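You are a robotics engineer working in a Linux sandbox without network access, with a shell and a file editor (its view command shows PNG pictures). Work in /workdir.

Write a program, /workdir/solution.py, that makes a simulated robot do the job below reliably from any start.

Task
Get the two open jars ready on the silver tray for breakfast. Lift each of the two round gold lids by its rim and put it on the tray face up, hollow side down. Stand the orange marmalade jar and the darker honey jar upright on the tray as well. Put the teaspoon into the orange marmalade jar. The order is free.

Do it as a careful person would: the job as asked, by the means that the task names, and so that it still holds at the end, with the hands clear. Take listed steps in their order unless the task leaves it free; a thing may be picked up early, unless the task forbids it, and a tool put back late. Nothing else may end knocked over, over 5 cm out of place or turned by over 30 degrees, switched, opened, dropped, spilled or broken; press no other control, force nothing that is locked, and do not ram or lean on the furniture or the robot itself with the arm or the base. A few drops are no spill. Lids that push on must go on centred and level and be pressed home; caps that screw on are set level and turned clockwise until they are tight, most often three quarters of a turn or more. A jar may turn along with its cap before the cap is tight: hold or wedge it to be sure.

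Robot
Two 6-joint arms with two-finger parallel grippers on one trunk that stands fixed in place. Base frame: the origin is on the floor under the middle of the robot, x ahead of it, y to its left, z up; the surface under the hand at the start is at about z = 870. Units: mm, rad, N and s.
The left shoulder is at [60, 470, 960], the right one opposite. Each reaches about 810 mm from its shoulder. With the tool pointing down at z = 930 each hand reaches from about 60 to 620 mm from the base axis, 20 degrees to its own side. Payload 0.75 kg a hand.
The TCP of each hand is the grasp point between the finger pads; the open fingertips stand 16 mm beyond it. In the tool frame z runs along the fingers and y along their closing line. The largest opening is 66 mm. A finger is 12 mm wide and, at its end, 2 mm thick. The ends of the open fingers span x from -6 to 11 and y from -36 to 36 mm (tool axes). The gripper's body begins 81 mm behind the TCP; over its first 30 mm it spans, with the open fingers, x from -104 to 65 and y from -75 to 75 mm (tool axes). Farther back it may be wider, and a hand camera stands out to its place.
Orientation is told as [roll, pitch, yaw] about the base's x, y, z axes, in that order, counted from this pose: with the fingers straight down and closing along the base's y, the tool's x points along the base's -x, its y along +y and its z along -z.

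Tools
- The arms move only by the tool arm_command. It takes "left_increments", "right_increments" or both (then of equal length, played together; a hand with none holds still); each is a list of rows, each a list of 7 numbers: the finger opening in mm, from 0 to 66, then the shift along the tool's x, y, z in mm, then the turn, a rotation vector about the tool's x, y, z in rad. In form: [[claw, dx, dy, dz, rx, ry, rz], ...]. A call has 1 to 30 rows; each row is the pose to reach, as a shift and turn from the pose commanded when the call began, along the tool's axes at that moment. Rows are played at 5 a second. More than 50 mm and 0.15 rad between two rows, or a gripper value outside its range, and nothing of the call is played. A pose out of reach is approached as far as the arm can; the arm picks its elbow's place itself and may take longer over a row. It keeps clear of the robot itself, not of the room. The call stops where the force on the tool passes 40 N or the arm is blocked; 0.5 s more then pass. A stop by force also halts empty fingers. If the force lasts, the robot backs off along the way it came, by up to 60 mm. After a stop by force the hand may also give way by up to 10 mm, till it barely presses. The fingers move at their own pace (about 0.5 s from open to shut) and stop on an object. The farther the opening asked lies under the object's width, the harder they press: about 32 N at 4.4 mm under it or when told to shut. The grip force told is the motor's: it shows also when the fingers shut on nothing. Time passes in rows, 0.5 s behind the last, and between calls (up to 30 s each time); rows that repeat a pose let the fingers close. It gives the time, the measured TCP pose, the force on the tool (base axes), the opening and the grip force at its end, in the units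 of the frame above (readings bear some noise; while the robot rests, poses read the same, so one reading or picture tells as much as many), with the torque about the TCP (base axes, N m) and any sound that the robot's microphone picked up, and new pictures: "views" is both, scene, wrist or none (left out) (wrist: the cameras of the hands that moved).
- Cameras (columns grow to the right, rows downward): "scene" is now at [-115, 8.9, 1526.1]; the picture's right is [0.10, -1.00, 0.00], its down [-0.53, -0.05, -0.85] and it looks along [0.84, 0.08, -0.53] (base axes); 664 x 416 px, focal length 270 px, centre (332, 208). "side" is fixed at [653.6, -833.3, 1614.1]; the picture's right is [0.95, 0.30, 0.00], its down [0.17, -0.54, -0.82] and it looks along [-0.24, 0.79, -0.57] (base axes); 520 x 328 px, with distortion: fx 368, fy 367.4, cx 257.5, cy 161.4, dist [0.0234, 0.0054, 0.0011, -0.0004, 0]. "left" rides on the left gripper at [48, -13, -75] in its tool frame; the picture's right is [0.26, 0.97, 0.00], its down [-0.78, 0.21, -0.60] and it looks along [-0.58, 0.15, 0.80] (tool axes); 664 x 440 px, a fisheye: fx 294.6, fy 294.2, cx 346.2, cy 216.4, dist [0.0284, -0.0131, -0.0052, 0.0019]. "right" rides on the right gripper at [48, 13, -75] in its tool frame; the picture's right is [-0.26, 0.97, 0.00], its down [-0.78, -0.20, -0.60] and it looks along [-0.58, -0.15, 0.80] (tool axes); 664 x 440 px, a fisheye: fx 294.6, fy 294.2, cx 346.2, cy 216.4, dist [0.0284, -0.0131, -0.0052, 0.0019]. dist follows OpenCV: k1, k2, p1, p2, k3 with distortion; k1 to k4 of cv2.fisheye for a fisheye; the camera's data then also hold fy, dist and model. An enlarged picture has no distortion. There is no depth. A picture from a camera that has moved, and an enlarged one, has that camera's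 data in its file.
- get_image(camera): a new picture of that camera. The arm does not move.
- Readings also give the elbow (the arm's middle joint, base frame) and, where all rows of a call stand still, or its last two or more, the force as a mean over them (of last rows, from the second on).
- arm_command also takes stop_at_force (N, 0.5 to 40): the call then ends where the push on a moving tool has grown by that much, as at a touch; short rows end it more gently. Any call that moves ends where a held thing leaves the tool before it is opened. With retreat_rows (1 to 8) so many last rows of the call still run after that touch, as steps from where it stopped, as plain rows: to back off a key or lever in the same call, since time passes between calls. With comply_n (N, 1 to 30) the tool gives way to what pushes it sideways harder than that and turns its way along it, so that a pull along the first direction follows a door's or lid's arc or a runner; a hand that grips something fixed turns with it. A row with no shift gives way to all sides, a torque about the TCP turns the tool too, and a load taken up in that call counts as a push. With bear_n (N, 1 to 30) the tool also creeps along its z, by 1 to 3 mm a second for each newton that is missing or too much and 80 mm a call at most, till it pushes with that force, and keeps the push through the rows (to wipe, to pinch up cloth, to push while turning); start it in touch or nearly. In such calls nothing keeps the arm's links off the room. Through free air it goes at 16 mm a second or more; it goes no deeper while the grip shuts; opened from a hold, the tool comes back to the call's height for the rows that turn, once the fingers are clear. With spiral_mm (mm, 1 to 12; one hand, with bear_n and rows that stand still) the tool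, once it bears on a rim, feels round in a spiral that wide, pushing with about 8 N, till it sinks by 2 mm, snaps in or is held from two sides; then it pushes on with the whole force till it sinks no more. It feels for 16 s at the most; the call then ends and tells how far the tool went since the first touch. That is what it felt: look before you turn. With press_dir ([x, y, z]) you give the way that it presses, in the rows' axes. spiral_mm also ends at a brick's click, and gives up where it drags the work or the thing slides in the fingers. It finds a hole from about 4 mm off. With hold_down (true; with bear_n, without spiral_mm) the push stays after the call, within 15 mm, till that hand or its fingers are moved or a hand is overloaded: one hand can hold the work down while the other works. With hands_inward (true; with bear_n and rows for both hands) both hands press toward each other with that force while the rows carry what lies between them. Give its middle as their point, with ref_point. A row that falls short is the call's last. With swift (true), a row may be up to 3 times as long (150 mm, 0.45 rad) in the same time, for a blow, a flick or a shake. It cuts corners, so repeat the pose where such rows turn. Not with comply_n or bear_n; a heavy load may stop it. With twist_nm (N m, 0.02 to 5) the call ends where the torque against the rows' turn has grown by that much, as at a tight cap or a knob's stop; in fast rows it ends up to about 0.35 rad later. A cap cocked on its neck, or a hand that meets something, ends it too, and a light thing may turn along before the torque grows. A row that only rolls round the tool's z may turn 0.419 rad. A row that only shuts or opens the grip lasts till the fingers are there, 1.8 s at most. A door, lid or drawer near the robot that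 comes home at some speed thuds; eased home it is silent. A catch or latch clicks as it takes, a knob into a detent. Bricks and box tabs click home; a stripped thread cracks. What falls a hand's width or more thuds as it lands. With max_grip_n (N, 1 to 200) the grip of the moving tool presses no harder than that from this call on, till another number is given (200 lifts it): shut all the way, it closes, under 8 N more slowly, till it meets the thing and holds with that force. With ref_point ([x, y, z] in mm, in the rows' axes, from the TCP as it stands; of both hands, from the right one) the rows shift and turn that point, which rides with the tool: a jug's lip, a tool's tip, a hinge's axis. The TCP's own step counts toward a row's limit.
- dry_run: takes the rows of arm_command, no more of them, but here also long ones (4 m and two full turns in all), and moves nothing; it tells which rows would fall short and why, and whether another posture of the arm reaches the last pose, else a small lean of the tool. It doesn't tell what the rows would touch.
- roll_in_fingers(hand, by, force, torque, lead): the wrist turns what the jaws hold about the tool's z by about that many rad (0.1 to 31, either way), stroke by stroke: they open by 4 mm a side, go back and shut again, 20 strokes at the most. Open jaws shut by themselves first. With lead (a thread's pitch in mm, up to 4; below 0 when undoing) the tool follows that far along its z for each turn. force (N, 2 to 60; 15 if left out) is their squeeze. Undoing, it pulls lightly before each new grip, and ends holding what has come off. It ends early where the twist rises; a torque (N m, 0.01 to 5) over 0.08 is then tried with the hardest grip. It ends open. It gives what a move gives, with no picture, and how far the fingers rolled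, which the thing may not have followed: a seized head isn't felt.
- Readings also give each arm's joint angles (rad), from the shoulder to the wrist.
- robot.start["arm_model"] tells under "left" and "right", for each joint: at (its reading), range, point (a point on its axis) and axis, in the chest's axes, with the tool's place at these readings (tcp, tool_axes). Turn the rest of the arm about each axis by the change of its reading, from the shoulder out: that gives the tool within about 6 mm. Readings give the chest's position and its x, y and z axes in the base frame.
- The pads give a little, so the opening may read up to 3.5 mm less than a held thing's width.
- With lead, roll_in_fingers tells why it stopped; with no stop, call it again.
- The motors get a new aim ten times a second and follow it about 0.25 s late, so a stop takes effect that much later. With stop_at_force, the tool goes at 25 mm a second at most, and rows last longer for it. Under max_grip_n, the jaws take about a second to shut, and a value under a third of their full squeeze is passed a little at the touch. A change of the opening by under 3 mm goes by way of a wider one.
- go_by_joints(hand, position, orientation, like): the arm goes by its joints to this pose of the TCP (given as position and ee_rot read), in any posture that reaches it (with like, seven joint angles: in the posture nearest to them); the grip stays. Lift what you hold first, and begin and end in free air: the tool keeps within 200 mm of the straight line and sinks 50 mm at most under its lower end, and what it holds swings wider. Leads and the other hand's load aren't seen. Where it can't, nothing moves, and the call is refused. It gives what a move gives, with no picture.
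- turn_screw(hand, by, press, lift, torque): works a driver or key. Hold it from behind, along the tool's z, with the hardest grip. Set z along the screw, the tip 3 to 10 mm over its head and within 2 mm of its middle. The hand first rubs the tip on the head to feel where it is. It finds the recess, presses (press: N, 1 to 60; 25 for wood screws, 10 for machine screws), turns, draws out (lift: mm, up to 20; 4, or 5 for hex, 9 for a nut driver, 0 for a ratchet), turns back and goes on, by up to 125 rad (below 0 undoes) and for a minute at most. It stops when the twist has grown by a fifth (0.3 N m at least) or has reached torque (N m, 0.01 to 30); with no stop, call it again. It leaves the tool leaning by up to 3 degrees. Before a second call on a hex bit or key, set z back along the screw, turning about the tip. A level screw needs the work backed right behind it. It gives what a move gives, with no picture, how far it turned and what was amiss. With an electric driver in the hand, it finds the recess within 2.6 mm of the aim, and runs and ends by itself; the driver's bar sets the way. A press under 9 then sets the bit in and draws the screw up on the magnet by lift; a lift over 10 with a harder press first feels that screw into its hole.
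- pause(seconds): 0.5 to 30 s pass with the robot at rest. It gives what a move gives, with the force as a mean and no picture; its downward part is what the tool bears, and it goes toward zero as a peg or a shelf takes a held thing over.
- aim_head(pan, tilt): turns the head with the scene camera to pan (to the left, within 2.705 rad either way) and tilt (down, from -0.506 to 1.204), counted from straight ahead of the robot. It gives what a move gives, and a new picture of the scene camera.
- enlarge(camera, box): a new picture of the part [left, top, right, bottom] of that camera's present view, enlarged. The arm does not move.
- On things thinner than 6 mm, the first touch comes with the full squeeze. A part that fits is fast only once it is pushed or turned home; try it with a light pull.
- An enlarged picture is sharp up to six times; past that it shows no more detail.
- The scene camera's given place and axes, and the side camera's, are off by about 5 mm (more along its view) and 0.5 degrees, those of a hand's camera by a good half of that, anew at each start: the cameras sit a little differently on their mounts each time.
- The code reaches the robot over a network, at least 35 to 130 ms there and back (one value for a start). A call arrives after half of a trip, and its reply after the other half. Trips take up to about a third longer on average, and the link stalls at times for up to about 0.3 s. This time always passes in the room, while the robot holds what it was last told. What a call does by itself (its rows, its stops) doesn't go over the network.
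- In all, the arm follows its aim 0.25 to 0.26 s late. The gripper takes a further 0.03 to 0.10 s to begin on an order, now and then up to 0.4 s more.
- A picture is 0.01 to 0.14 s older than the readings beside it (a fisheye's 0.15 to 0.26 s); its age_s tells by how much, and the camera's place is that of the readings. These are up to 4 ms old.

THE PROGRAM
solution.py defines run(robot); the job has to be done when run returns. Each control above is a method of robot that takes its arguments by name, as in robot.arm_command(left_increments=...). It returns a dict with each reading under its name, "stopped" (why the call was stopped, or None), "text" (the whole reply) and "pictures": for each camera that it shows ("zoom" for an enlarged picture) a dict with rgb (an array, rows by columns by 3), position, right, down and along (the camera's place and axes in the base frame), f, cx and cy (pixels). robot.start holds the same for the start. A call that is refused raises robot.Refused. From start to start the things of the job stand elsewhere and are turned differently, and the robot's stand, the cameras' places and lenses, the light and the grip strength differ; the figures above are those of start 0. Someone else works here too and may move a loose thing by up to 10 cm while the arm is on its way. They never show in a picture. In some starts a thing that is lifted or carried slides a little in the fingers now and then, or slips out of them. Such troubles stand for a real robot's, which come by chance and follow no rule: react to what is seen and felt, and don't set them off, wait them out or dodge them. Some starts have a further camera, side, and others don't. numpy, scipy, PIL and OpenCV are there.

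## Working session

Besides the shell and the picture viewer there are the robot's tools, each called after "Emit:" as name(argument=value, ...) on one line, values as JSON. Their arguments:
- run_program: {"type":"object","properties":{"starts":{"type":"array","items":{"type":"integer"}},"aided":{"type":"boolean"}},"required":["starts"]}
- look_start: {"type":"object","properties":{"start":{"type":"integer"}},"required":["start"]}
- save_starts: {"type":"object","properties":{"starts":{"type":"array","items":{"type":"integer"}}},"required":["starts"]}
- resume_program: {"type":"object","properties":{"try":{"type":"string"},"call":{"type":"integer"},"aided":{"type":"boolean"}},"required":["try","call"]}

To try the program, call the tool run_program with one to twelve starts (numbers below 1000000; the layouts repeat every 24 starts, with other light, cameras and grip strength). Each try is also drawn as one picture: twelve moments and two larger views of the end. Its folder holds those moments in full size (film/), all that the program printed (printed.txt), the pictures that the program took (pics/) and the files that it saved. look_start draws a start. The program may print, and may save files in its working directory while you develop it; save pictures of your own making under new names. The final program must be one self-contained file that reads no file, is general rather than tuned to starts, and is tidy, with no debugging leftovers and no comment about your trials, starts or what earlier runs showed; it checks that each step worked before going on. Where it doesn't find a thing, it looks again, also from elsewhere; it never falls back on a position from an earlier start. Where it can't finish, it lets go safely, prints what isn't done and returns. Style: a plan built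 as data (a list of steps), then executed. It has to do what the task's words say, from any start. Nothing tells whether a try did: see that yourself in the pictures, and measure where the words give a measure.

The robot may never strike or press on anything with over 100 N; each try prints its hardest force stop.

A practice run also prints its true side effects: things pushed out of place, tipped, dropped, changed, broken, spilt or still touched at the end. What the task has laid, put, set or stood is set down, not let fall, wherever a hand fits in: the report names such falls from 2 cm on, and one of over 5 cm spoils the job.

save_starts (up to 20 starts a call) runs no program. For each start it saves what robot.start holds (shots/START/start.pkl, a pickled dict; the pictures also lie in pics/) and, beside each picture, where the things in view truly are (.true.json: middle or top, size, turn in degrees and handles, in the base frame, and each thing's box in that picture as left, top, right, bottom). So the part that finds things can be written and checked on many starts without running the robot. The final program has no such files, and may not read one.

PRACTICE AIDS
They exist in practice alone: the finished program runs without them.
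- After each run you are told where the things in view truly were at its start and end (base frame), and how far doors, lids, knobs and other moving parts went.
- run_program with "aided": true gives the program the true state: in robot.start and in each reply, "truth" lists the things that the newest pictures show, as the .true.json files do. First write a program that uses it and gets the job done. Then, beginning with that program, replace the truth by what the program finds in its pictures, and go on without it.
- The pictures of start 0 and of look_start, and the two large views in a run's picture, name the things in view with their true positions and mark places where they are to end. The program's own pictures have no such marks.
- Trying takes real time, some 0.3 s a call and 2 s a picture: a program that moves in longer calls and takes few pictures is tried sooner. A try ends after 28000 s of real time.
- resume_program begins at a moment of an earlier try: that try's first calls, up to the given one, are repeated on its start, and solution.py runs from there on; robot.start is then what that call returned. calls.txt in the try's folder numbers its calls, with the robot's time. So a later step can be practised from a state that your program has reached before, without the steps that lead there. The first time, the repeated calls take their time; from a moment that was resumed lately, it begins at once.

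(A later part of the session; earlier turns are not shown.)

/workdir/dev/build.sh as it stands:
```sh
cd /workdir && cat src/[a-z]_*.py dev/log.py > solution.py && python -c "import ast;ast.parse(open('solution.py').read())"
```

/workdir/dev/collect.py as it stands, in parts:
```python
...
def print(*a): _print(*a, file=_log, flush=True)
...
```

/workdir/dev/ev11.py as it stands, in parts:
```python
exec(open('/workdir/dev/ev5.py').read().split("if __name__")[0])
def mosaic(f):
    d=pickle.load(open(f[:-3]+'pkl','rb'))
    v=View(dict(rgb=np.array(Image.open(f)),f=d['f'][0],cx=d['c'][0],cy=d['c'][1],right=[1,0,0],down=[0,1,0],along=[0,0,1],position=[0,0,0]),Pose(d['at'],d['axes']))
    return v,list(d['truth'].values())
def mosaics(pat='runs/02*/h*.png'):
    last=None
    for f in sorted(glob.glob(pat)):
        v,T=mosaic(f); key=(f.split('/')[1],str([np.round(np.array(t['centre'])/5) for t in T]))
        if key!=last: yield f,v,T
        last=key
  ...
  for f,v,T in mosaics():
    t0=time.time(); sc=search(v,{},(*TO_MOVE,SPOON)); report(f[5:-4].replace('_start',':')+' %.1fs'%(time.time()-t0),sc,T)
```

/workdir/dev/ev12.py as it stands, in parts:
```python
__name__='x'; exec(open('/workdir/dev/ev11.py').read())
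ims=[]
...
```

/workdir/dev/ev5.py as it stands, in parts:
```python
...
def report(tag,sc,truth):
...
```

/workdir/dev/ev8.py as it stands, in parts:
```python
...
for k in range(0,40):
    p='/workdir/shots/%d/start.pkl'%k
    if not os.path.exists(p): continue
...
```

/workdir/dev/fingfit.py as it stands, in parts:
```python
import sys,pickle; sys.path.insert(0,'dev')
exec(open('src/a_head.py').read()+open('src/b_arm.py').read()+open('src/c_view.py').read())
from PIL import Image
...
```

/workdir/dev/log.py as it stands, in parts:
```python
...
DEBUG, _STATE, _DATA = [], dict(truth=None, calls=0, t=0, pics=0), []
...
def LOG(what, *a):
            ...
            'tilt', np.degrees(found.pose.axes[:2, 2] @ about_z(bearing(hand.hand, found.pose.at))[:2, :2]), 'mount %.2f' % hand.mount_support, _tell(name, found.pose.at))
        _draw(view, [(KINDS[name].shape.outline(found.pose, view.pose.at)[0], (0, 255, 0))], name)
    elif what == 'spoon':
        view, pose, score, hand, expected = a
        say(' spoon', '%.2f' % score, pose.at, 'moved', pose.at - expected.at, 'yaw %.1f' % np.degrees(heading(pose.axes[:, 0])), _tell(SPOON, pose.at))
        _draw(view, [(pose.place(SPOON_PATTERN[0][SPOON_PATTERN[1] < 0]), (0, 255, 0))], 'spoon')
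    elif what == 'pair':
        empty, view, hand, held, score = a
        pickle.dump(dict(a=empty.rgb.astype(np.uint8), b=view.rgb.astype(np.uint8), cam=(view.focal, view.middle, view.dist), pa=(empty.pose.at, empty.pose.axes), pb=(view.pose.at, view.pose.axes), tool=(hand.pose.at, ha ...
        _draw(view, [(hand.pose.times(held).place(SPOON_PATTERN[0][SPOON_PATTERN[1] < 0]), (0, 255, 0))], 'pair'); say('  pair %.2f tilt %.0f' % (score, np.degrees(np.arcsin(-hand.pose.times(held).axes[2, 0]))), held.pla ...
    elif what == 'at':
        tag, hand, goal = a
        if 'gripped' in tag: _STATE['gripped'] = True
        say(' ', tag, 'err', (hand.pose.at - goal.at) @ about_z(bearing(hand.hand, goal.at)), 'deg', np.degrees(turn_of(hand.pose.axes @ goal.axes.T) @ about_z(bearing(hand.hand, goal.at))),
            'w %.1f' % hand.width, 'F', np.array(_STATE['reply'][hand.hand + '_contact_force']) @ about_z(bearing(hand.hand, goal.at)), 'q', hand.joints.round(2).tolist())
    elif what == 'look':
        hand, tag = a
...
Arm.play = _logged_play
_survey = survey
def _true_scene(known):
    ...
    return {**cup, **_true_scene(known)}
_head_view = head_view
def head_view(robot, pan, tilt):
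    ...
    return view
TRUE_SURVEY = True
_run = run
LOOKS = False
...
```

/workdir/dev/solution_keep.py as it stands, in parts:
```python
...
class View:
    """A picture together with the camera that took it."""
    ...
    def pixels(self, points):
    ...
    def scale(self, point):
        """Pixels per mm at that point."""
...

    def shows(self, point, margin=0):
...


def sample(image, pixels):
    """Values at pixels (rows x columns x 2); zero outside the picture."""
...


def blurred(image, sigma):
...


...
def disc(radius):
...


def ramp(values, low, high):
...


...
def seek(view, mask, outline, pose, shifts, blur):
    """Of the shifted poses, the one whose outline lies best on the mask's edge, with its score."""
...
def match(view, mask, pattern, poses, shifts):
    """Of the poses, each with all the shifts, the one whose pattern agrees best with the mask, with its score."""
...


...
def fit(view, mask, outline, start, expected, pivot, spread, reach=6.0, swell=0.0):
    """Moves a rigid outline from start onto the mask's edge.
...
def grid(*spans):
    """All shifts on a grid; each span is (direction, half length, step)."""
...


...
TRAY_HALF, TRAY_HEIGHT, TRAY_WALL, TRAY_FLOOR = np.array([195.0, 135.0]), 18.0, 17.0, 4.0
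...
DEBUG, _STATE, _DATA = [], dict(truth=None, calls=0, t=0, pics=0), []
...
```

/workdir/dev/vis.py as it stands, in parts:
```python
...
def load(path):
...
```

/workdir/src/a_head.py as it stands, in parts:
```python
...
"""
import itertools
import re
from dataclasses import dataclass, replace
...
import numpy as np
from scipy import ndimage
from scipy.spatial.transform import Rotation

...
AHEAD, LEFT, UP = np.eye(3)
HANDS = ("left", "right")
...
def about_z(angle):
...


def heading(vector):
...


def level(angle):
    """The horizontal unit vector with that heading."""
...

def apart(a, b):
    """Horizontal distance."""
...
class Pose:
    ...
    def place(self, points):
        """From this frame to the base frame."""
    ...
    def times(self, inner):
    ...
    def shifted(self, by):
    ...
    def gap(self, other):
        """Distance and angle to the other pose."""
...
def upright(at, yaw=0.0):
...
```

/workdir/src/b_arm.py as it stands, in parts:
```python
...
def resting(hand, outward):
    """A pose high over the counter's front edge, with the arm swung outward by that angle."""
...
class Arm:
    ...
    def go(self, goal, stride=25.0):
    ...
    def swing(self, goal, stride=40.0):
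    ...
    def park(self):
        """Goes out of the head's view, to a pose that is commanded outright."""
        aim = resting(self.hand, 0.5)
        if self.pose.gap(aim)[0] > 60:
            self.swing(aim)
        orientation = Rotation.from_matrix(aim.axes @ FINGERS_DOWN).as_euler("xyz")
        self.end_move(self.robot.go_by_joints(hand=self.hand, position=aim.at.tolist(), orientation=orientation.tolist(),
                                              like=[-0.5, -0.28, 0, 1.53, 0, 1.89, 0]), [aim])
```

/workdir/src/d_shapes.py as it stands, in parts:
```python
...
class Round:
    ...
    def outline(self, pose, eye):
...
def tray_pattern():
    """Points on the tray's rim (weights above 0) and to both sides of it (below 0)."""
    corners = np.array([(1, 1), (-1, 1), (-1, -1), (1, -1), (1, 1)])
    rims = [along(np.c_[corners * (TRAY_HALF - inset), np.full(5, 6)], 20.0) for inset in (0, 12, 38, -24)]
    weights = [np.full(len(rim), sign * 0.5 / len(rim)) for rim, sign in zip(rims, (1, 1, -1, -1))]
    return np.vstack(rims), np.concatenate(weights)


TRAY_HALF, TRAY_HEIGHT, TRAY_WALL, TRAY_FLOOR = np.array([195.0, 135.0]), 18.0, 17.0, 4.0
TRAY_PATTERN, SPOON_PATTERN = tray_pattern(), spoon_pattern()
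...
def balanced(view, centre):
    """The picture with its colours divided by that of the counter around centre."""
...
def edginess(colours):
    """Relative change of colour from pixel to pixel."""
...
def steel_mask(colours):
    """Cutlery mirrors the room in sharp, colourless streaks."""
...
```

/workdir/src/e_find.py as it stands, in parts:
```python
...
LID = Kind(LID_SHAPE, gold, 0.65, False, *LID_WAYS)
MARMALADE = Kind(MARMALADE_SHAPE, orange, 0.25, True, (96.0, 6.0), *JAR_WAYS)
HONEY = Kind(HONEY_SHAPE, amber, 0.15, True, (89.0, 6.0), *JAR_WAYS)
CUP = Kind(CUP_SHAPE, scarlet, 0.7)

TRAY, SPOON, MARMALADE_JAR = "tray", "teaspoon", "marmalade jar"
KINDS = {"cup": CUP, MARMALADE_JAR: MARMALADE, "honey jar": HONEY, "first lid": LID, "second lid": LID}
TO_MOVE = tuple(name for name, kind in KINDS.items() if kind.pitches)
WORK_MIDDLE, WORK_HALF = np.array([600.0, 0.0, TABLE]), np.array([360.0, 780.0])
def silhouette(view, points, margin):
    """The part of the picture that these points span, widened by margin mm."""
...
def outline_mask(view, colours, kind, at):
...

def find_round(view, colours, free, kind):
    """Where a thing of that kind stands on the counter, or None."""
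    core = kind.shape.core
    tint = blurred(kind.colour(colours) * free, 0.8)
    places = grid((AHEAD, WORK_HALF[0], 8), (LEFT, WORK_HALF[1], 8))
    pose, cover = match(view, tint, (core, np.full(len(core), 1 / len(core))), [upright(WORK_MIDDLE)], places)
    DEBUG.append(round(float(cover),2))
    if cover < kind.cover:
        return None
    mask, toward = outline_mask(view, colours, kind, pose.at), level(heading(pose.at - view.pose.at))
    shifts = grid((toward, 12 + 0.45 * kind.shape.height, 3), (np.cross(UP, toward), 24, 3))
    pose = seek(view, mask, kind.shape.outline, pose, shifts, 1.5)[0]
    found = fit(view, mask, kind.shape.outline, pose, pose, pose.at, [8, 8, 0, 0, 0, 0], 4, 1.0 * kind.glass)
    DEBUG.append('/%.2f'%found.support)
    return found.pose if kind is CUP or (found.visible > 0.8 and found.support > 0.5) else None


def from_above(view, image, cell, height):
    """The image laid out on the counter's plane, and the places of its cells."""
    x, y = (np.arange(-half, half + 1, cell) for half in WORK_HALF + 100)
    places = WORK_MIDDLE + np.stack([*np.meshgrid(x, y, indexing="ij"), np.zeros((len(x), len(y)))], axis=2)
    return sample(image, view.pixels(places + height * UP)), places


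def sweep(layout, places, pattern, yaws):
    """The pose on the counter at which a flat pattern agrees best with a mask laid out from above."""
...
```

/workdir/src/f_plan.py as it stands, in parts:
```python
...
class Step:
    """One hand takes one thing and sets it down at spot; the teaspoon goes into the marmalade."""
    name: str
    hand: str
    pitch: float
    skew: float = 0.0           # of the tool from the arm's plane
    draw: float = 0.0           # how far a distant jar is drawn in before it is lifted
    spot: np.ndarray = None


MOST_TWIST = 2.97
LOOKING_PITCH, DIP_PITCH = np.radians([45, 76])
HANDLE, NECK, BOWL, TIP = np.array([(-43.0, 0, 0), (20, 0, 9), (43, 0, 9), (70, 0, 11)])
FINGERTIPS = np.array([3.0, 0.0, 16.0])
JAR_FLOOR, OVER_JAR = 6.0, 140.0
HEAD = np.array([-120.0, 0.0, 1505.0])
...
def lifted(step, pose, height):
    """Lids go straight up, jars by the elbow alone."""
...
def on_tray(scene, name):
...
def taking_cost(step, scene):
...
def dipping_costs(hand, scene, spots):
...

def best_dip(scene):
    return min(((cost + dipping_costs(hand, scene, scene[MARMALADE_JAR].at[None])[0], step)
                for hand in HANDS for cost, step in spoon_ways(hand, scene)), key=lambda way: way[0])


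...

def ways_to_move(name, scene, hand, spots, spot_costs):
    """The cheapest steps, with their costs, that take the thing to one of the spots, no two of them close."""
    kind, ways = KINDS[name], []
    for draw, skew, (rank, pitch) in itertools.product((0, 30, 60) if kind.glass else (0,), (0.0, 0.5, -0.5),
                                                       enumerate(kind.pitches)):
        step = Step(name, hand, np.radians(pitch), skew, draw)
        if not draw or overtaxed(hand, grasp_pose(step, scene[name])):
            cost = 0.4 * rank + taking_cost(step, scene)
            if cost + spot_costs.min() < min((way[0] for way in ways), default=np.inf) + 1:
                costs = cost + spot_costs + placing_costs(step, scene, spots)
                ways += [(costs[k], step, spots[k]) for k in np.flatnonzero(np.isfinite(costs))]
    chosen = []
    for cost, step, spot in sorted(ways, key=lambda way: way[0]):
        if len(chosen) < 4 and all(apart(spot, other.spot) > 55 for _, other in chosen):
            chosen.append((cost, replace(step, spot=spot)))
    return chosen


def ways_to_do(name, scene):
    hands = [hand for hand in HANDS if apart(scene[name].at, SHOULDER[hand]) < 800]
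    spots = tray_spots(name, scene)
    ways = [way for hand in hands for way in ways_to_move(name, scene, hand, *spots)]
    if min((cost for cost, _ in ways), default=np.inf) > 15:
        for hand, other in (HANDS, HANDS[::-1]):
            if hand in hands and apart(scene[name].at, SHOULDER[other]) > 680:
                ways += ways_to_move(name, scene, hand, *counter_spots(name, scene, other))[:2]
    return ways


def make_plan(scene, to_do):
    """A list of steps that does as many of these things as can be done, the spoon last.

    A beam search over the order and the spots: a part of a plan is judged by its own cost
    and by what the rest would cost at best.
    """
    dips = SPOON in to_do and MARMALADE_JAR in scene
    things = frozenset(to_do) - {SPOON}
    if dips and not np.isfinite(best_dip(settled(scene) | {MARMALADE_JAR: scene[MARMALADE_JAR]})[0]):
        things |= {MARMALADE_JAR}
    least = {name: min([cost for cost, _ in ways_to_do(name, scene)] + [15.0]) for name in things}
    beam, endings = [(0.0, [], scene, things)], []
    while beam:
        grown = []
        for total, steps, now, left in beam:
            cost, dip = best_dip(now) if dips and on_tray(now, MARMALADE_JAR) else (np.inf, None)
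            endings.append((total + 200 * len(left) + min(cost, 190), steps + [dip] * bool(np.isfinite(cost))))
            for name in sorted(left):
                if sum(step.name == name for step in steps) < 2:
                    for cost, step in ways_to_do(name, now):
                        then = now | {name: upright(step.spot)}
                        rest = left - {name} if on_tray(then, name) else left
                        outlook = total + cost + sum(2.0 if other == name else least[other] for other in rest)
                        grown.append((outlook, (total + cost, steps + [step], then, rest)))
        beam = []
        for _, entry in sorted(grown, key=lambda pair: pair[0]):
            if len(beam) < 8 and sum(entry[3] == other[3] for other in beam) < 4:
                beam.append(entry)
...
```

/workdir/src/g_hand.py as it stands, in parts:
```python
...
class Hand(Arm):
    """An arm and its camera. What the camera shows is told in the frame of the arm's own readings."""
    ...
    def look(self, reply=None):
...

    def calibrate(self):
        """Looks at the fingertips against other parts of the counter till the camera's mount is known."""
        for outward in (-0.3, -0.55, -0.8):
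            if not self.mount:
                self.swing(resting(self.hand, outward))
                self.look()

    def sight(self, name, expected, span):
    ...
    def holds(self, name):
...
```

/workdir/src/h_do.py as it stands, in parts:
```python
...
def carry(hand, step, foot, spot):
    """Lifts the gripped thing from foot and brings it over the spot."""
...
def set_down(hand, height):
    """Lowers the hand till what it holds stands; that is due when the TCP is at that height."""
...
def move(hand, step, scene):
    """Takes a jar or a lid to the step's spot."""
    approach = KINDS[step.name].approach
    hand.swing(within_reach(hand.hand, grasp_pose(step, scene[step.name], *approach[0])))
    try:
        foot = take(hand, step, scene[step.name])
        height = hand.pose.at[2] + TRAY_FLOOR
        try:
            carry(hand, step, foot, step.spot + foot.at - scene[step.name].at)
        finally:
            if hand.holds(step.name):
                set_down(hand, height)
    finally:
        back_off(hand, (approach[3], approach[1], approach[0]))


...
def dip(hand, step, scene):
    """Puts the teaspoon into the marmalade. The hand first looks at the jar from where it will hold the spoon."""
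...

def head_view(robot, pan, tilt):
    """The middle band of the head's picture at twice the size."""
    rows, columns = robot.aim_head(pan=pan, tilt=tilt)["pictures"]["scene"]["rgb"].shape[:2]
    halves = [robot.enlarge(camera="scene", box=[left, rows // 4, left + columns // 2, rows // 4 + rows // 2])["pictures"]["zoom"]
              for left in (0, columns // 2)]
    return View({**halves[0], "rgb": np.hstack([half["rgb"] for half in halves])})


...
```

View /workdir/dev/m.png

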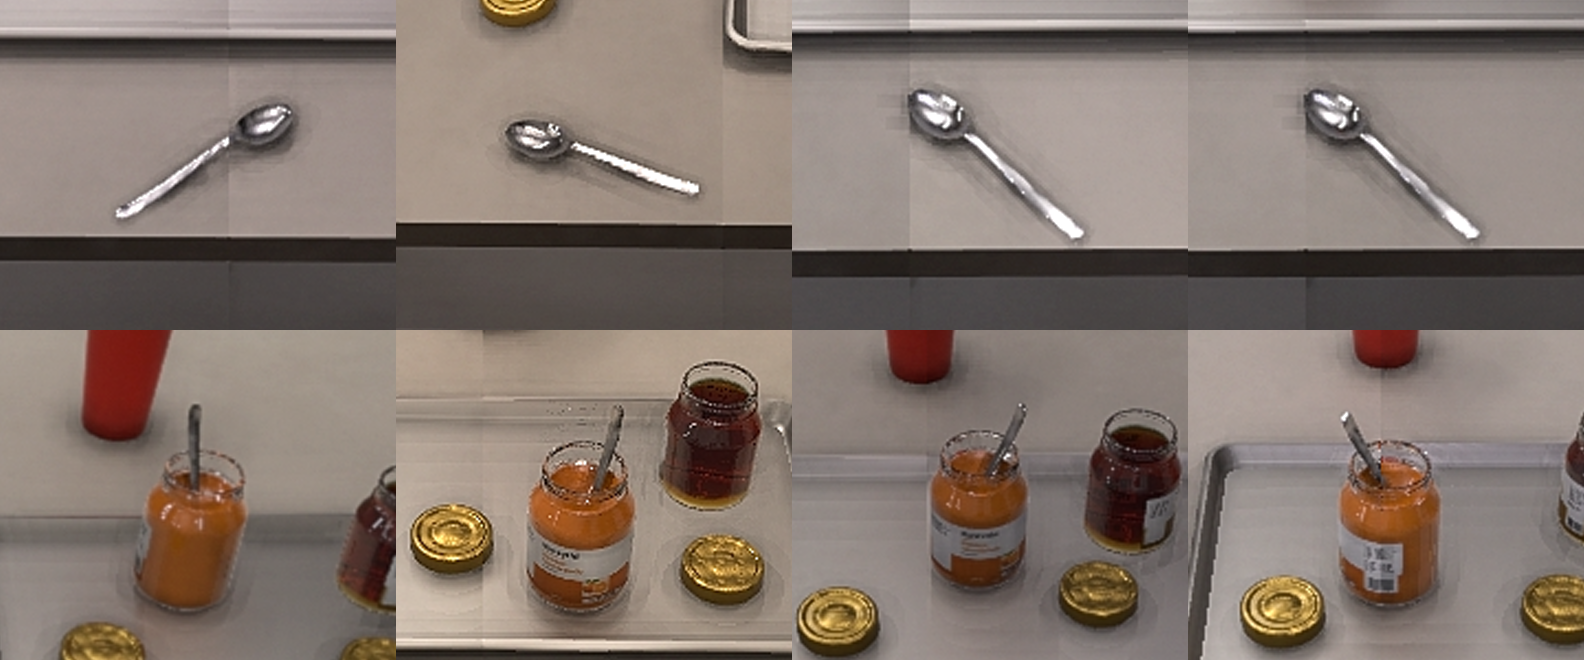

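```bash
cd /workdir && python - <<'EOF'
s=open('src/e_find.py').read()
a=s.index('def find_round('); b=s.index('def from_above(')
s=s[:a]+'''def find_round(view, colours, kind):
    """Where a thing of that kind stands, or None. What is hidden counts for less than its colour would."""
    core = kind.shape.core
    tint = blurred(kind.colour(colours) * view.usable + 0.7 * kind.cover * (1 - view.usable), 0.8)
    places = grid((AHEAD, WORK_HALF[0], 8), (LEFT, WORK_HALF[1], 8))
    pose, cover = match(view, tint, (core, np.full(len(core), 1 / len(core))), [upright(WORK_MIDDLE)], places)
    DEBUG.append(round(float(cover),2))
    if cover < kind.cover:
        return None
    mask, toward = outline_mask(view, colours, kind, pose.at), level(heading(pose.at - view.pose.at))
    shifts = grid((toward, 12 + 0.45 * kind.shape.height, 3), (np.cross(UP, toward), 24, 3))
    pose = seek(view, mask, kind.shape.outline, pose, shifts, 1.5)[0]
    found = fit(view, mask, kind.shape.outline, pose, pose, pose.at, [8, 8, 0, 0, 0, 0], 4, 1.0 * kind.glass)
    DEBUG.append('/%.2f/%.1f'%(found.support,found.visible))
    return found.pose if kind is CUP or (found.visible > 0.4 and found.support > 0.5) else None


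'''+s[b:]
a=s.index('def from_above(')
s=s[:a]+'''def sweep(view, mask, pattern, cell, yaws):
    """The pose on the counter at which a flat pattern agrees best with the mask, to within a cell."""
    points, weights = pattern
    x, y = (np.arange(-half, half + 1, cell) for half in WORK_HALF + 100)
    places = WORK_MIDDLE + np.stack([*np.meshgrid(x, y, indexing="ij"), np.zeros((len(x), len(y)))], axis=2)
    layout = sample(mask, view.pixels(places + points[:, 2].mean() * UP))
    half = int(np.linalg.norm(points, axis=1).max() / cell) + 2
    best = (-np.inf, None)
    for yaw in yaws:
        kernel = np.zeros((2 * half + 1,) * 2, np.float32)
        np.add.at(kernel, tuple((half + (points @ about_z(yaw).T)[:, :2] / cell).round().astype(int).T), weights)
        scores = cv2.filter2D(layout, -1, kernel, borderType=cv2.BORDER_CONSTANT)
        if scores.max() > best[0]:
            best = scores.max(), upright(places[np.unravel_index(scores.argmax(), scores.shape)], yaw)
    return best[1]


def spun(pose, half, step):
    """The pose turned about its own upright by all angles on a grid."""
    return [pose.times(upright((0, 0, 0), angle)) for angle in np.arange(-half, half + step / 2, step)]


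def find_tray(view, colours):
    edges = blurred(ramp(edginess(colours), 0.02, 0.08) * view.usable, max(3 * view.scale(WORK_MIDDLE), 0.7))
    rough = sweep(view, edges, TRAY_PATTERN, 6, np.radians(np.arange(0, 180, 3)))
    pose, score = match(view, edges, TRAY_PATTERN, spun(rough, 0.04, 0.008), grid((AHEAD, 8, 2), (LEFT, 8, 2)))
    DEBUG.append(round(float(score),2))
    return pose if score > 0.3 else None


def find_lying_spoon(view, colours):
    mask = blurred(steel_mask(colours) * view.usable, 0.7)
    rough = sweep(view, mask, SPOON_PATTERN, 2.5, np.radians(np.arange(0, 360, 5)))
    poses = spun(rough, 0.09, 0.03) + spun(rough.times(upright((0, 0, 0), np.pi)), 0.09, 0.03)
    pose, score = match(view, mask, SPOON_PATTERN, poses, grid((AHEAD, 10, 2), (LEFT, 10, 2)))
    DEBUG.append(round(float(score),2))
    return pose if score > 0.5 else None


def handle_shows(view, colours, jar):
    """Whether a thin stick, unlike what lies to both sides of it, stands out of the jar."""
    toward = level(heading(jar.at - view.pose.at))
    across, heights = np.cross(UP, toward), np.arange(-14.0, 15.0, 2.0)[:, None]
    middles = jar.at + 118 * UP + grid((across, 33, 1.5), (toward, 30, 10))
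    sticks = np.vstack([middles[:, None] + heights * (UP + lean * across) for lean in np.arange(-0.5, 0.6, 0.1)])
    left, middle, right = (sample(blurred(colours, 0.7), view.pixels(sticks + side * across)) for side in (8, 0, -8))
    contrast = np.minimum(middle - np.maximum(left, right), 0.3).clip(0) + np.minimum(np.minimum(left, right) - middle, 0.3).clip(0)
    score = np.percentile(contrast.max(axis=2), 25, axis=1).max()
    DEBUG.append('H%.2f'%score)
    return score > 0.12


def search(view):
    """The poses of the things that this view shows. A spoon in the marmalade gets the jar's own pose."""
    colours, view, scene = balanced(view, WORK_MIDDLE), copy.copy(view), {}
    for name, kind in KINDS.items():
        scene[name] = find_round(view, colours, kind)
        if scene[name]:
            view.usable = view.usable * (1 - silhouette(view, kind.shape.outline(scene[name], view.pose.at)[0], 8))
    scene[TRAY] = find_tray(view, colours)
    if scene[TRAY]:
        corners = np.array([(1, 1, 0), (-1, 1, 0), (-1, -1, 0), (1, -1, 0)])
        outer, inner = (scene[TRAY].place(corners * [*(TRAY_HALF - inset), 0] + 8 * UP) for inset in (-10, 26))
        view.usable = view.usable * (1 - silhouette(view, outer, 0) + silhouette(view, inner, 0))
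    scene[SPOON] = find_lying_spoon(view, colours)
    if not scene[SPOON] and scene[MARMALADE_JAR] and handle_shows(view, colours, scene[MARMALADE_JAR]):
        scene[SPOON] = scene[MARMALADE_JAR]
    return {name: pose for name, pose in scene.items() if pose}


def named_like(seen, scene):
    """What was seen, with the two lids named as in the scene."""
    other = dict(zip(LIDS, LIDS[::-1]))
    swapped = {other.get(name, name): pose for name, pose in seen.items()}
    return max((seen, swapped), key=lambda one: sum(max(150 - apart(one[name].at, scene[name].at), 0)
                                                    for name in LIDS if name in one and name in scene))


def completed(scene, seen):
    """The scene plus what only another view has shown, set right by the nearest thing that both have."""
    seen = named_like(seen, scene)
    shared = [name for name in seen if name in scene and apart(seen[name].at, scene[name].at) < 80]
    added = {}
    for name in set(seen) - set(scene):
        mark = min(shared, key=lambda other: apart(seen[other].at, seen[name].at), default=None)
        added[name] = seen[name].shifted(scene[mark].at - seen[mark].at) if mark else seen[name]
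    return scene | added
'''
s=s.replace('''TRAY, SPOON, MARMALADE_JAR = "tray", "teaspoon", "marmalade jar"
KINDS = {"cup": CUP, MARMALADE_JAR: MARMALADE, "honey jar": HONEY, "first lid": LID, "second lid": LID}''','''TRAY, SPOON, MARMALADE_JAR, LIDS = "tray", "teaspoon", "marmalade jar", ("first lid", "second lid")
KINDS = {"cup": CUP, MARMALADE_JAR: MARMALADE, "honey jar": HONEY, **dict.fromkeys(LIDS, LID)}''')
open('src/e_find.py','w').write(s)
s=open('src/a_head.py').read().replace('import itertools\n','import copy\nimport itertools\n').replace('from scipy import ndimage\n','');open('src/a_head.py','w').write(s)
s=open('src/d_shapes.py').read().replace('np.full(5, 6)], 20.0)','np.full(5, 3)], 20.0)');open('src/d_shapes.py','w').write(s)
s=open('dev/ev11.py').read().replace("sc=search(v,{},(*TO_MOVE,SPOON))","sc=search(v); 'H' in str(DEBUG) or handle_shows(v,balanced(v,WORK_MIDDLE),sc[MARMALADE_JAR])");open('dev/ev11.py','w').write(s)
EOF
grep -n ndimage src/*.py; python dev/ev11.py | awk '{print}' | cut -c1-230 | sed 's/cup \[[^]]*\]//; s/  */ /g' | awk 'NR%2==1 || /H0.[1-9]/ || /MISS/'
```

```text
020:0/h005 4.3s tra -2 2 -0.5 | mar 6 2 | hon 6 1 | fir 4 2 | sec 5 3 | tea 76 -883 116.2 0.98 /0.65/1.0 0.68 /0.76/1.0 0.49 /0.88/1.0 0.95 /1.00/0.8 0.93 /1.00/1.0 0.48 0.67 H0.13
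020:0/h046 3.2s tra -2 2 -0.5 | mar 7 2 | hon 6 1 | fir 4 2 | sec 5 3 | tea -166 -687 -151.8 0.98 /0.65/1.0 0.68 /0.72/1.0 0.61 /0.90/1.0 0.96 /1.00/0.8 0.94 /1.00/1.0 0.49 0.66 H0.30
021:1/h007 3.2s tra 8 -6 0.0 | mar 10 -5 | hon 5 -5 | fir 5 -4 | sec 7 -5 | tea 5 -3 0.6 0.98 /0.66/1.0 0.6 /0.78/1.0 0.58 /1.00/1.0 0.98 /1.00/1.0 0.96 /1.00/1.0 0.47 0.7 H0.12
021:1/h037 3.3s tra 8 -6 0.0 | mar 10 -5 | hon 5 -5 | fir 11 -6 | sec 7 -5 | tea 5 -3 0.6 0.98 /0.65/1.0 0.61 /0.78/1.0 0.58 /1.00/1.0 0.95 /1.00/1.0 0.95 /1.00/1.0 0.47 0.7 H0.11
021:1/h065 3.9s tra 8 -6 0.0 | mar 13 -5 | hon 5 -5 | fir 11 -5 | sec 7 -5 | tea 119 -630 59.2 0.98 /0.65/1.0 0.61 /0.75/1.0 0.59 /1.00/1.0 0.96 /1.00/1.0 0.95 /1.00/1.0 0.48 0.66 H0.13
021:1/h094 3.3s tra 8 -6 0.0 | mar 13 -5 | hon 5 -5 | fir 11 -5 | sec 11 -6 | tea 119 -630 59.2 0.98 /0.66/1.0 0.62 /0.75/1.0 0.59 /1.00/1.0 0.97 /1.00/1.0 0.96 /1.00/1.0 0.47 0.66 H0.12
021:1/h121 3.2s tra 8 -6 0.0 | mar 13 -5 | hon 12 -6 | fir 10 -5 | sec 11 -6 | tea 119 -630 59.2 0.98 /0.66/1.0 0.61 /0.79/1.0 0.62 /0.92/1.0 0.97 /1.00/1.0 0.96 /1.00/0.9 0.46 0.66 H0.13
021:2/h036 3.1s tra 4 -7 -0.5 | mar 9 -4 | hon 7 -5 | fir 2 -4 | sec 7 -3 | tea 7 -3 -2.0 0.98 /0.73/1.0 0.57 /0.78/1.0 0.55 /0.79/1.0 0.97 /1.00/1.0 0.9 /1.00/1.0 0.57 0.68 H0.08
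021:2/h092 3.3s tra 4 -7 -0.5 | mar 9 -4 | hon 7 -5 | fir 8 -4 | sec 8 -5 | tea 6 -3 -2.0 0.98 /0.71/1.0 0.57 /0.77/1.0 0.54 /0.80/1.0 0.95 /1.00/1.0 0.93 /1.00/1.0 0.57 0.68 H0.09
021:3/h035 3.6s tra -4 1 -0.5 | mar -4 4 | hon 0 4 | fir 0 1 | sec 1 2 | tea -2 1 -2.6 0.97 /0.56/1.0 0.96 /0.79/1.0 0.45 /0.95/1.0 0.98 /1.00/1.0 0.97 /1.00/1.0 0.42 0.62 H0.09
021:3/h066 3.5s tra -4 1 -0.5 | mar -4 4 | hon 0 4 | fir 3 0 | sec 0 2 | tea -2 1 -2.6 0.97 /0.57/1.0 0.96 /0.78/1.0 0.46 /0.95/1.0 0.98 /1.00/1.0 0.97 /1.00/1.0 0.42 0.63 H0.10
021:3/h097 3.5s tra -4 1 -0.9 | mar -4 4 | hon 5 0 | fir 3 0 | sec 0 2 | tea -2 1 -2.6 0.97 /0.56/1.0 0.96 /0.79/1.0 0.38 /0.87/1.0 0.98 /1.00/1.0 0.97 /1.00/1.0 0.42 0.62 H0.10
021:3/h158 4.2s tra -4 1 -0.9 | mar -3 3 | hon 5 0 | fir 3 0 | sec 0 2 | tea -2 1 -2.6 0.97 /0.57/1.0 0.89 /0.75/1.0 0.38 /0.87/1.0 0.98 /1.00/1.0 0.97 /1.00/1.0 0.42 0.63 H0.16
021:3/h185 4.8s tra -4 1 -0.9 | mar 4 1 | hon 5 0 | fir 3 0 | sec 0 2 | tea -2 1 -2.6 0.97 /0.57/1.0 0.74 /0.70/1.0 0.38 /0.87/1.0 0.98 /1.00/1.0 0.97 /1.00/1.0 0.42 0.63 H0.10
021:3/h223 3.5s tra -4 1 -0.9 | mar 4 2 | hon 5 0 | fir 3 0 | sec 0 2 | tea -6 2 164.0 0.97 /0.56/1.0 0.79 /0.67/1.0 0.51 /0.87/1.0 0.98 /1.00/1.0 0.97 /1.00/1.0 0.42 0.4 H0.30
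021:4/h007 3.2s tra -6 -2 -0.5 | mar -2 -4 | hon -11 4 | fir -6 3 | sec 0 -1 | tea -2 0 0.6 0.97 /0.63/1.0 0.57 /0.76/1.0 0.75 /0.97/1.0 0.95 /1.00/1.0 0.9 /1.00/1.0 0.44 0.71 H0.11
021:4/h037 3.3s tra -6 0 -1.4 | mar -2 -4 | hon -11 4 | fir -6 3 | sec 0 0 | tea -2 0 0.6 0.98 /0.64/1.0 0.6 /0.77/1.0 0.75 /0.97/1.0 0.94 /1.00/1.0 0.89 /1.00/1.0 0.45 0.72 H0.13
021:4/h065 3.4s tra -6 0 -1.4 | mar -2 -4 | hon -2 0 | fir -6 3 | sec 0 0 | tea -2 0 0.6 0.98 /0.63/1.0 0.6 /0.77/1.0 0.65 /0.83/1.0 0.94 /1.00/1.0 0.89 /1.00/1.0 0.45 0.72 H0.12
021:4/h093 3.2s tra -6 -4 -0.5 | mar -2 -4 | hon -2 0 | fir -1 0 | sec 0 0 | tea 0 0 0.6 0.98 /0.64/1.0 0.6 /0.75/1.0 0.65 /0.82/1.0 0.91 /1.00/1.0 0.89 /1.00/1.0 0.45 0.72 H0.12
021:4/h149 4.0s tra -6 -2 -0.5 | mar 0 0 | hon -2 0 | fir -1 0 | sec 0 0 | tea 0 0 0.6 0.98 /0.61/1.0 0.61 /0.76/1.0 0.63 /0.88/1.0 0.9 /1.00/1.0 0.88 /1.00/1.0 0.45 0.72 H0.20
021:4/h182 3.1s tra -6 0 -0.9 | mar 0 0 | hon -2 0 | fir -1 0 | sec 0 0 | tea -3 -2 2.3 0.98 /0.63/1.0 0.61 /0.76/1.0 0.62 /0.86/1.0 0.91 /1.00/1.0 0.88 /1.00/1.0 0.45 0.71 H0.20
021:4/h221 3.6s tra -6 0 -1.4 | mar 0 0 | hon -2 0 | fir -1 0 | sec 0 0 | tea -75 -670 -149.8 0.98 /0.61/1.0 0.59 /0.73/1.0 0.63 /0.86/1.0 0.91 /1.00/1.0 0.88 /1.00/1.0 0.46 0.61 H0.29
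021:5/h034 3.8s tra -2 -1 -0.5 | mar 8 0 | hon 4 1 | fir 4 0 | sec 2 -1 | tea 5 1 1.2 0.97 /0.60/1.0 0.66 /0.68/1.0 0.66 /0.99/1.0 0.98 /1.00/1.0 0.95 /1.00/1.0 0.5 0.68 H0.16
021:5/h062 3.4s tra 0 -1 0.0 | mar 7 0 | hon 8 0 | fir 4 0 | sec 2 -1 | tea 5 1 1.2 0.97 /0.59/1.0 0.66 /0.67/1.0 0.56 /0.87/1.0 0.98 /1.00/1.0 0.95 /1.00/1.0 0.48 0.69 H0.15
021:5/h089 3.7s tra 0 -1 0.5 | mar 7 0 | hon 8 0 | fir 7 0 | sec 2 -1 | tea 5 1 1.2 0.97 /0.59/1.0 0.66 /0.68/1.0 0.56 /0.86/1.0 0.97 /1.00/1.0 0.94 /1.00/1.0 0.48 0.68 H0.18
021:5/h120 3.3s tra 0 -1 0.5 | mar 7 0 | hon 8 0 | fir 7 0 | sec 6 0 | tea 5 1 1.2 0.97 /0.60/1.0 0.67 /0.68/1.0 0.57 /0.86/1.0 0.97 /1.00/1.0 0.91 /1.00/1.0 0.48 0.68 H0.14
021:5/h161 3.7s tra 0 -1 0.5 | mar 8 0 | hon 8 0 | fir 7 0 | sec 6 0 | tea -361 -698 -166.6 0.97 /0.60/1.0 0.72 /0.69/1.0 0.6 /0.84/1.0 0.97 /1.00/1.0 0.91 /1.00/1.0 0.48 0.61 H0.30
021:6/h007 3.0s tra -4 5 -0.5 | mar -3 5 | hon -2 9 | fir 0 7 | sec -2 4 | tea -1 2 1.7 0.97 /0.58/1.0 0.82 /0.76/1.0 0.58 /0.98/1.0 0.96 /1.00/1.0 0.95 /1.00/1.0 0.47 0.7 H0.18
021:6/h035 3.2s tra -2 5 -0.5 | mar -3 5 | hon 1 6 | fir 0 7 | sec -2 4 | tea -1 2 1.7 0.97 /0.58/1.0 0.82 /0.77/1.0 0.63 /0.81/1.0 0.96 /1.00/1.0 0.95 /1.00/1.0 0.45 0.71 H0.13
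021:6/h063 2.8s tra -2 5 -0.5 | mar 3 5 | hon 1 6 | fir 0 7 | sec -2 4 | tea -1 2 1.7 0.97 /0.57/1.0 0.73 /0.78/1.0 0.63 /0.83/1.0 0.96 /1.00/1.0 0.96 /1.00/1.0 0.45 0.7 H0.16
021:6/h091 3.1s tra -2 5 -0.5 | mar 3 5 | hon 1 6 | fir 2 5 | sec -2 4 | tea -1 2 1.7 0.97 /0.58/1.0 0.74 /0.76/1.0 0.65 /0.82/1.0 0.97 /1.00/1.0 0.96 /1.00/1.0 0.45 0.71 H0.17
021:6/h121 2.9s tra -2 5 -0.5 | mar 3 5 | hon 1 6 | fir 0 4 | sec 2 5 | tea -1 2 1.7 0.97 /0.57/1.0 0.72 /0.77/1.0 0.64 /0.81/1.0 0.99 /1.00/1.0 0.97 /1.00/1.0 0.45 0.7 H0.16
021:6/h149 3.3s tra -2 5 -0.5 | mar 3 5 | hon 1 6 | fir 2 5 | sec 1 5 | tea -1 2 1.7 0.97 /0.58/1.0 0.74 /0.78/1.0 0.64 /0.83/1.0 0.96 /1.00/1.0 0.96 /1.00/1.0 0.45 0.7 H0.16
021:6/h188 2.9s tra -2 5 -0.5 | mar 2 5 | hon 1 6 | fir 2 5 | sec 1 5 | tea -4 10 -156.0 0.97 /0.57/1.0 0.74 /0.73/1.0 0.67 /0.79/1.0 0.97 /1.00/1.0 0.96 /1.00/1.0 0.45 0.41 H0.28
021:7/h007 2.9s tra 6 2 0.5 | mar 14 7 | hon 19 1 | fir 12 0 | sec 7 4 | tea 7 2 -2.0 0.98 /0.73/1.0 0.55 /0.73/1.0 0.61 /0.97/1.0 0.98 /1.00/1.0 0.96 /1.00/1.0 0.51 0.76 H0.10
021:7/h037 3.1s tra 6 2 0.7 | mar 14 7 | hon 19 1 | fir 16 1 | sec 7 4 | tea 7 2 -2.0 0.98 /0.74/1.0 0.56 /0.74/1.0 0.62 /0.98/1.0 0.97 /1.00/1.0 0.95 /1.00/1.0 0.51 0.75 H0.12
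021:7/h067 3.0s tra 6 2 0.7 | mar 19 3 | hon 19 1 | fir 16 1 | sec 7 4 | tea 7 2 -2.0 0.99 /0.74/1.0 0.61 /0.68/1.0 0.62 /0.98/1.0 0.96 /1.00/1.0 0.95 /1.00/1.0 0.51 0.75 H0.13
021:7/h095 3.0s tra 6 2 0.7 | mar 19 3 | hon 19 1 | fir 16 1 | sec 13 4 | tea 7 2 -2.0 0.99 /0.74/1.0 0.61 /0.62/1.0 0.62 /0.97/1.0 0.96 /1.00/1.0 0.94 /1.00/1.0 0.5 0.75 H0.14
021:7/h125 3.0s tra 6 2 0.7 | mar 18 3 | hon 20 1 | fir 16 1 | sec 13 4 | tea 7 2 -2.0 0.98 /0.73/1.0 0.61 /0.68/1.0 0.51 /0.78/1.0 0.96 /1.00/0.9 0.94 /1.00/1.0 0.48 0.75 H0.14
021:7/h165 3.1s tra 6 2 0.7 | mar -10 4 | hon 20 1 | fir 16 1 | sec 13 4 | tea -126 -664 -105.8 0.98 /0.73/1.0 0.6 /0.58/1.0 0.62 /0.75/1.0 0.96 /1.00/0.9 0.94 /1.00/1.0 0.48 0.63 H0.29
021:8/h007 3.1s tra 0 15 -0.7 | mar 5 18 | hon -4 11 | fir 0 16 | sec -3 11 | tea -3 13 0.6 0.98 /0.71/1.0 0.67 /0.80/1.0 0.61 /0.99/1.0 0.98 /1.00/1.0 0.96 /1.00/1.0 0.44 0.75 H0.08
```

```bash
cd /workdir && python - <<'EOF'
def sub(path, a, b):
    s=open(path).read(); assert s.count(a)==1,(path,a,s.count(a)); open(path,'w').write(s.replace(a,b))
sub('src/e_find.py','''    mask = blurred(steel_mask(colours) * view.usable, 0.7)
''','''    """The teaspoon, where it lies on a light surface."""
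    surface = cv2.medianBlur(np.clip(100 * colours.mean(axis=2), 0, 255).astype(np.uint8), 41)
    mask = blurred(steel_mask(colours) * view.usable * cv2.erode(ramp(surface, 50, 60), disc(2)), 0.7)
''')
sub('src/e_find.py','''    contrast = np.minimum(middle - np.maximum(left, right), 0.3).clip(0) + np.minimum(np.minimum(left, right) - middle, 0.3).clip(0)
''','''    contrast = np.maximum(middle - np.maximum(left, right), np.minimum(left, right) - middle)
''')
sub('src/e_find.py','return score > 0.12','return score > 0.2')
sub('src/e_find.py','''def search(view):
    """The poses of the things that this view shows. A spoon in the marmalade gets the jar's own pose."""''','''def search(view, dipped):
    """The poses of the things that this view shows. A spoon that was dipped and shows in the jar gets the jar's pose."""''')
sub('src/e_find.py','if not scene[SPOON] and scene[MARMALADE_JAR] and','if dipped and not scene[SPOON] and scene[MARMALADE_JAR] and')
sub('dev/ev11.py','sc=search(v);','sc=search(v,True);')

# planner: remember failed ways
sub('src/f_plan.py','''    spot: np.ndarray = None

''','''    spot: np.ndarray = None

    def doubt(self, failed):
        """A cost for having failed in just this way before."""
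        return 1.5 * sum((self.name, self.hand, self.pitch, self.skew) == (other.name, other.hand, other.pitch, other.skew)
                         for other in failed)

''')
sub('src/f_plan.py','''def best_dip(scene):
    return min(((cost + dipping_costs(''','''def best_dip(scene, failed=()):
    return min(((cost + step.doubt(failed) + dipping_costs(''')
sub('src/f_plan.py','def ways_to_move(name, scene, hand, spots, spot_costs):','def ways_to_move(name, scene, failed, hand, spots, spot_costs):')
sub('src/f_plan.py','cost = 0.4 * rank + taking_cost(step, scene)','cost = 0.4 * rank + step.doubt(failed) + taking_cost(step, scene)')
sub('src/f_plan.py','def ways_to_do(name, scene):','def ways_to_do(name, scene, failed):')
sub('src/f_plan.py','ways_to_move(name, scene, hand, *spots)','ways_to_move(name, scene, failed, hand, *spots)')
sub('src/f_plan.py','ways_to_move(name, scene, hand, *counter_spots','ways_to_move(name, scene, failed, hand, *counter_spots')
sub('src/f_plan.py','def make_plan(scene, to_do):','def make_plan(scene, to_do, failed):')
sub('src/f_plan.py','ways_to_do(name, scene)] + [15.0]','ways_to_do(name, scene, failed)] + [15.0]')
sub('src/f_plan.py','best_dip(now) if','best_dip(now, failed) if')
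sub('src/f_plan.py','in ways_to_do(name, now):','in ways_to_do(name, now, failed):')

sub('src/g_hand.py','''    def calibrate(self):
        """Looks at the fingertips against other parts of the counter till the camera's mount is known."""
        for outward in (-0.3, -0.55, -0.8):
            if not self.mount:
                self.swing(resting(self.hand, outward))
                self.look()
''','''    def look_around(self):
        """Views of the counter from three places high over its front edge."""
        views = []
        for outward in (0.0, -0.4, -0.8):
            self.swing(resting(self.hand, outward))
            views.append(self.look())
        self.park()
        return views
''')
sub('src/h_do.py','''        height = hand.pose.at[2] + TRAY_FLOOR
        try:
            carry(hand, step, foot, step.spot + foot.at - scene[step.name].at)
        finally:
            if hand.holds(step.name):
                set_down(hand, height)
''','''        grasp = hand.pose
        try:
            carry(hand, step, foot, step.spot + foot.at - scene[step.name].at)
        except Stopped:
            if hand.holds(step.name):
                hand.go(lifted(step, grasp, KINDS[step.name].lift), 8.0)
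            raise
        finally:
            if hand.holds(step.name):
                set_down(hand, grasp.at[2] + TRAY_FLOOR)
''')
sub('src/h_do.py','"""Takes a jar or a lid to the step\'s spot."""','"""Takes a jar or a lid to the step\'s spot, or puts it back if the arm is stopped on the way."""')
s=open('src/h_do.py').read()
s=s[:s.index('def head_view(')]+'''# ---------------------------------------------------------------- the job

JOB = (*TO_MOVE, SPOON)
MOST_STEPS = 18


def head_view(robot, pan):
    """The middle band of the head's picture at twice the size."""
    rows, columns = robot.aim_head(pan=pan, tilt=0.76)["pictures"]["scene"]["rgb"].shape[:2]
    boxes = [[left, rows // 4, left + columns // 2, rows // 4 + rows // 2] for left in (0, columns // 2)]
    halves = [robot.enlarge(camera="scene", box=box)["pictures"]["zoom"] for box in boxes]
    return View({**halves[0], "rgb": np.hstack([half["rgb"] for half in halves])})


def views_of_counter(robot, hands):
    for pan in (0.0, 0.35, -0.35):
        yield head_view(robot, pan)
    for hand in hands.values():
        yield from hand.look_around()


def survey(robot, hands, dipped):
    """Where things are now; looks from more and more places till all are found."""
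    scene = {}
    for view in views_of_counter(robot, hands):
        scene = completed(scene, search(view, dipped))
        if all(name in scene for name in (TRAY, *JOB)):
            break
        LOG('NOTE missing', [name for name in (TRAY, *JOB) if name not in scene])
    return scene


def is_done(scene, name):
    if name == SPOON:
        return SPOON in scene and MARMALADE_JAR in scene and apart(scene[SPOON].at, scene[MARMALADE_JAR].at) < 30
    return name in scene and TRAY in scene and on_tray(scene, name)


def as_expected(scene, expected):
    return all(name in scene and name in expected and apart(scene[name].at, expected[name].at) < 20 for name in (TRAY, *JOB))


def run(robot):
    hands = {side: Hand(robot, side) for side in HANDS}
    scene, plan, failed, dipped = {}, [], [], False
    for steps_left in range(MOST_STEPS, -1, -1):
        step = None
        try:
            for hand in hands.values():
                hand.park()
            expected, scene = scene, named_like(survey(robot, hands, dipped), scene)
            LOG('scene', scene)
            to_do = [name for name in JOB if name in scene and not is_done(scene, name)]
            if not (to_do and TRAY in scene and steps_left):
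                break
            if not plan or not as_expected(scene, expected):
                plan = make_plan({name: pose for name, pose in scene.items() if name != SPOON or name in to_do}, to_do, failed)
            if not plan:
                break
            step = plan.pop(0)
            LOG('step', step)
            if not hands[step.hand].mount:
                hands[step.hand].look_around()
            if step.name == SPOON:
                dipped = True
                dip(hands[step.hand], step, scene)
            else:
                move(hands[step.hand], step, scene)
                scene[step.name] = upright(step.spot)
        except (Trouble, robot.Refused) as trouble:
            LOG('TROUBLE', trouble)
            plan, failed = [], failed + [step] * bool(step)
    missing = [name + ("" if name in scene else " (not found)") for name in JOB if not is_done(scene, name)]
    print("Not done: " + ", ".join(missing) if missing else "Lids and jars are on the tray, the teaspoon is in the marmalade.")
'''
open('src/h_do.py','w').write(s)
sub('src/b_arm.py','''        if self.pose.gap(aim)[0] > 60:
            self.swing(aim)
''','''        if self.aim.gap(aim)[0] == 0:
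            return
        if self.pose.gap(aim)[0] > 60:
            self.swing(aim)
''')
s=open('dev/log.py').read()
a=s.index('_survey = survey'); b=s.index('_head_view = head_view')
s=s[:a]+s[b:]
s=s.replace('def head_view(robot, pan, tilt):\n    view = _head_view(robot, pan, tilt)','def head_view(robot, pan):\n    view = _head_view(robot, pan)').replace('TRUE_SURVEY = True\n','').replace("dict(_STATE['all'])","dict(_STATE.get('all', {}))")
open('dev/log.py','w').write(s)
EOF
python dev/ev11.py | sed 's/cup \[[^]]*\]//; s/  */ /g' | awk -F'|' '{split($1,a," "); n=split($6,b," "); print a[1], b[2],b[3],b[4], b[n-1], b[n]}' | column -c 200
```

```text
bash: column: command not found
```

```bash
cd /workdir && cat > dev/ev13.py <<'EOF'
__name__='x'; exec(open('/workdir/dev/ev11.py').read())
import json
for k in (0,1,2,4,5,7,9,12):
    S=pickle.load(open('/workdir/shots/%d/start.pkl'%k,'rb'))
    for h in HANDS:
        T=[]
        for f in glob.glob('/workdir/shots/%d/pics/*.true.json'%k):
            j=json.load(open(f)); T+=j if isinstance(j,list) else j.get('things',[])
        T=[t for t in T if 'centre' in t]
        report('%d %s'%(k,h[0]),search(View(S['pictures'][h]),False),T)
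EOF
python dev/ev13.py | sed 's/  */ /g' | cut -c1-220
```

```text
0 l tra 2 18 -0.9 | mar 22 20 | hon 170 446 | fir -7 33 | sec 12 22 | tea 359 -477 -133.8 cup [898. 155.] 0.99 /0.56/1.0 0.71 /0.76/1.0 0.24 /0.71/0.4 0.93 /0.59/1.0 0.69 /0.57/1.0 0.38 0.64
0 r tra MISSING | mar MISSING | hon MISSING | fir -16 15 | sec MISSING | tea 479 -189 152.7 cup None 0.44 0.17 0.1 0.94 /1.00/1.0 0.46 0.29 0.57
1 l tra -6 -4 -2.3 | mar 11 -4 | hon 214 406 | fir 6 0 | sec -7 8 | tea 0 3 -2.7 cup [900. 50.] 0.98 /0.57/1.0 0.56 /0.93/1.0 0.25 /0.71/0.4 0.93 /1.00/1.0 0.67 /0.51/1.0 0.31 0.76
1 r tra MISSING | mar MISSING | hon 34 -5 | fir 21 -6 | sec -14 -13 | tea 434 281 94.0 cup [875. 87.] 0.94 /0.72/1.0 0.44 /0.29/1.0 0.62 /0.66/1.0 0.99 /1.00/1.0 0.67 /0.51/1.0 0.26 0.66
2 l tra MISSING | mar MISSING | hon MISSING | fir -12 0 | sec MISSING | tea 561 -100 -105.3 cup None 0.68 0.18 0.22 /0.50/0.9 0.94 /0.73/1.0 0.46 0.23 0.67
2 r tra -6 -41 -1.2 | mar MISSING | hon MISSING | fir MISSING | sec MISSING | tea 1 -38 -0.3 cup [879. -82.] 0.97 /0.44/1.0 0.17 0.24 /0.39/0.5 0.46 0.46 0.51 0.74
4 l tra -12 -28 0.0 | mar -21 -30 | hon MISSING | fir -9 -26 | sec 0 -39 | tea -5 -22 2.4 cup [889. -42.] 0.97 /0.52/1.0 0.61 /0.65/1.0 0.26 /0.89/0.4 0.83 /1.00/1.0 0.81 /0.63/1.0 0.36 0.75
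4 r tra MISSING | mar MISSING | hon MISSING | fir MISSING | sec MISSING | tea 597 323 -166.0 cup [867. -13.] 0.96 /0.56/1.0 0.17 0.28 /0.76/0.4 0.58 0.58 0.26 0.63
5 l tra MISSING | mar 29 49 | hon MISSING | fir 6 23 | sec MISSING | tea 572 -388 99.3 cup [905. 26.] 0.96 /0.75/1.0 0.71 /0.64/1.0 0.12 0.89 /1.00/1.0 0.46 0.28 0.62
5 r tra MISSING | mar MISSING | hon MISSING | fir 27 11 | sec MISSING | tea 294 -591 -105.7 cup [954. 40.] 0.95 /0.88/1.0 0.17 0.24 /0.97/0.4 0.99 /1.00/1.0 0.55 0.23 0.7
7 l tra MISSING | mar MISSING | hon MISSING | fir 10 7 | sec MISSING | tea 674 -588 -80.3 cup [920. 9.] 0.95 /0.90/1.0 0.54 /0.39/1.0 0.25 /0.50/1.0 0.77 /0.94/1.0 0.46 0.25 0.64
7 r tra MISSING | mar MISSING | hon -39 13 | fir -16 0 | sec MISSING | tea 280 -742 -100.3 cup [870. 19.] 0.87 /0.51/1.0 0.18 0.52 /0.93/1.0 0.95 /1.00/1.0 0.46 0.25 0.65
9 l tra -2 -2 -0.9 | mar 9 4 | hon MISSING | fir 4 2 | sec 1 0 | tea 638 -655 59.4 cup [865. 26.] 0.99 /0.83/1.0 0.84 /0.93/1.0 0.1 0.98 /1.00/1.0 0.89 /0.67/1.0 0.32 0.64
9 r tra MISSING | mar MISSING | hon -9 -3 | fir -5 -14 | sec -28 -32 | tea 492 157 126.0 cup [851. 30.] 0.96 /0.52/1.0 0.18 0.48 /0.93/1.0 0.85 /0.69/1.0 0.65 /0.52/1.0 0.26 0.68
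12 l tra MISSING | mar MISSING | hon MISSING | fir 19 -37 | sec MISSING | tea 721 112 -126.0 cup None 0.49 0.18 0.1 0.98 /1.00/0.7 0.46 0.23 0.62
12 r tra -8 26 1.0 | mar MISSING | hon -27 36 | fir MISSING | sec MISSING | tea -11 17 -1.0 cup [ 873. -305.] 0.99 /0.56/1.0 0.66 /0.39/1.0 0.41 /0.86/1.0 0.46 0.46 0.51 0.7
```

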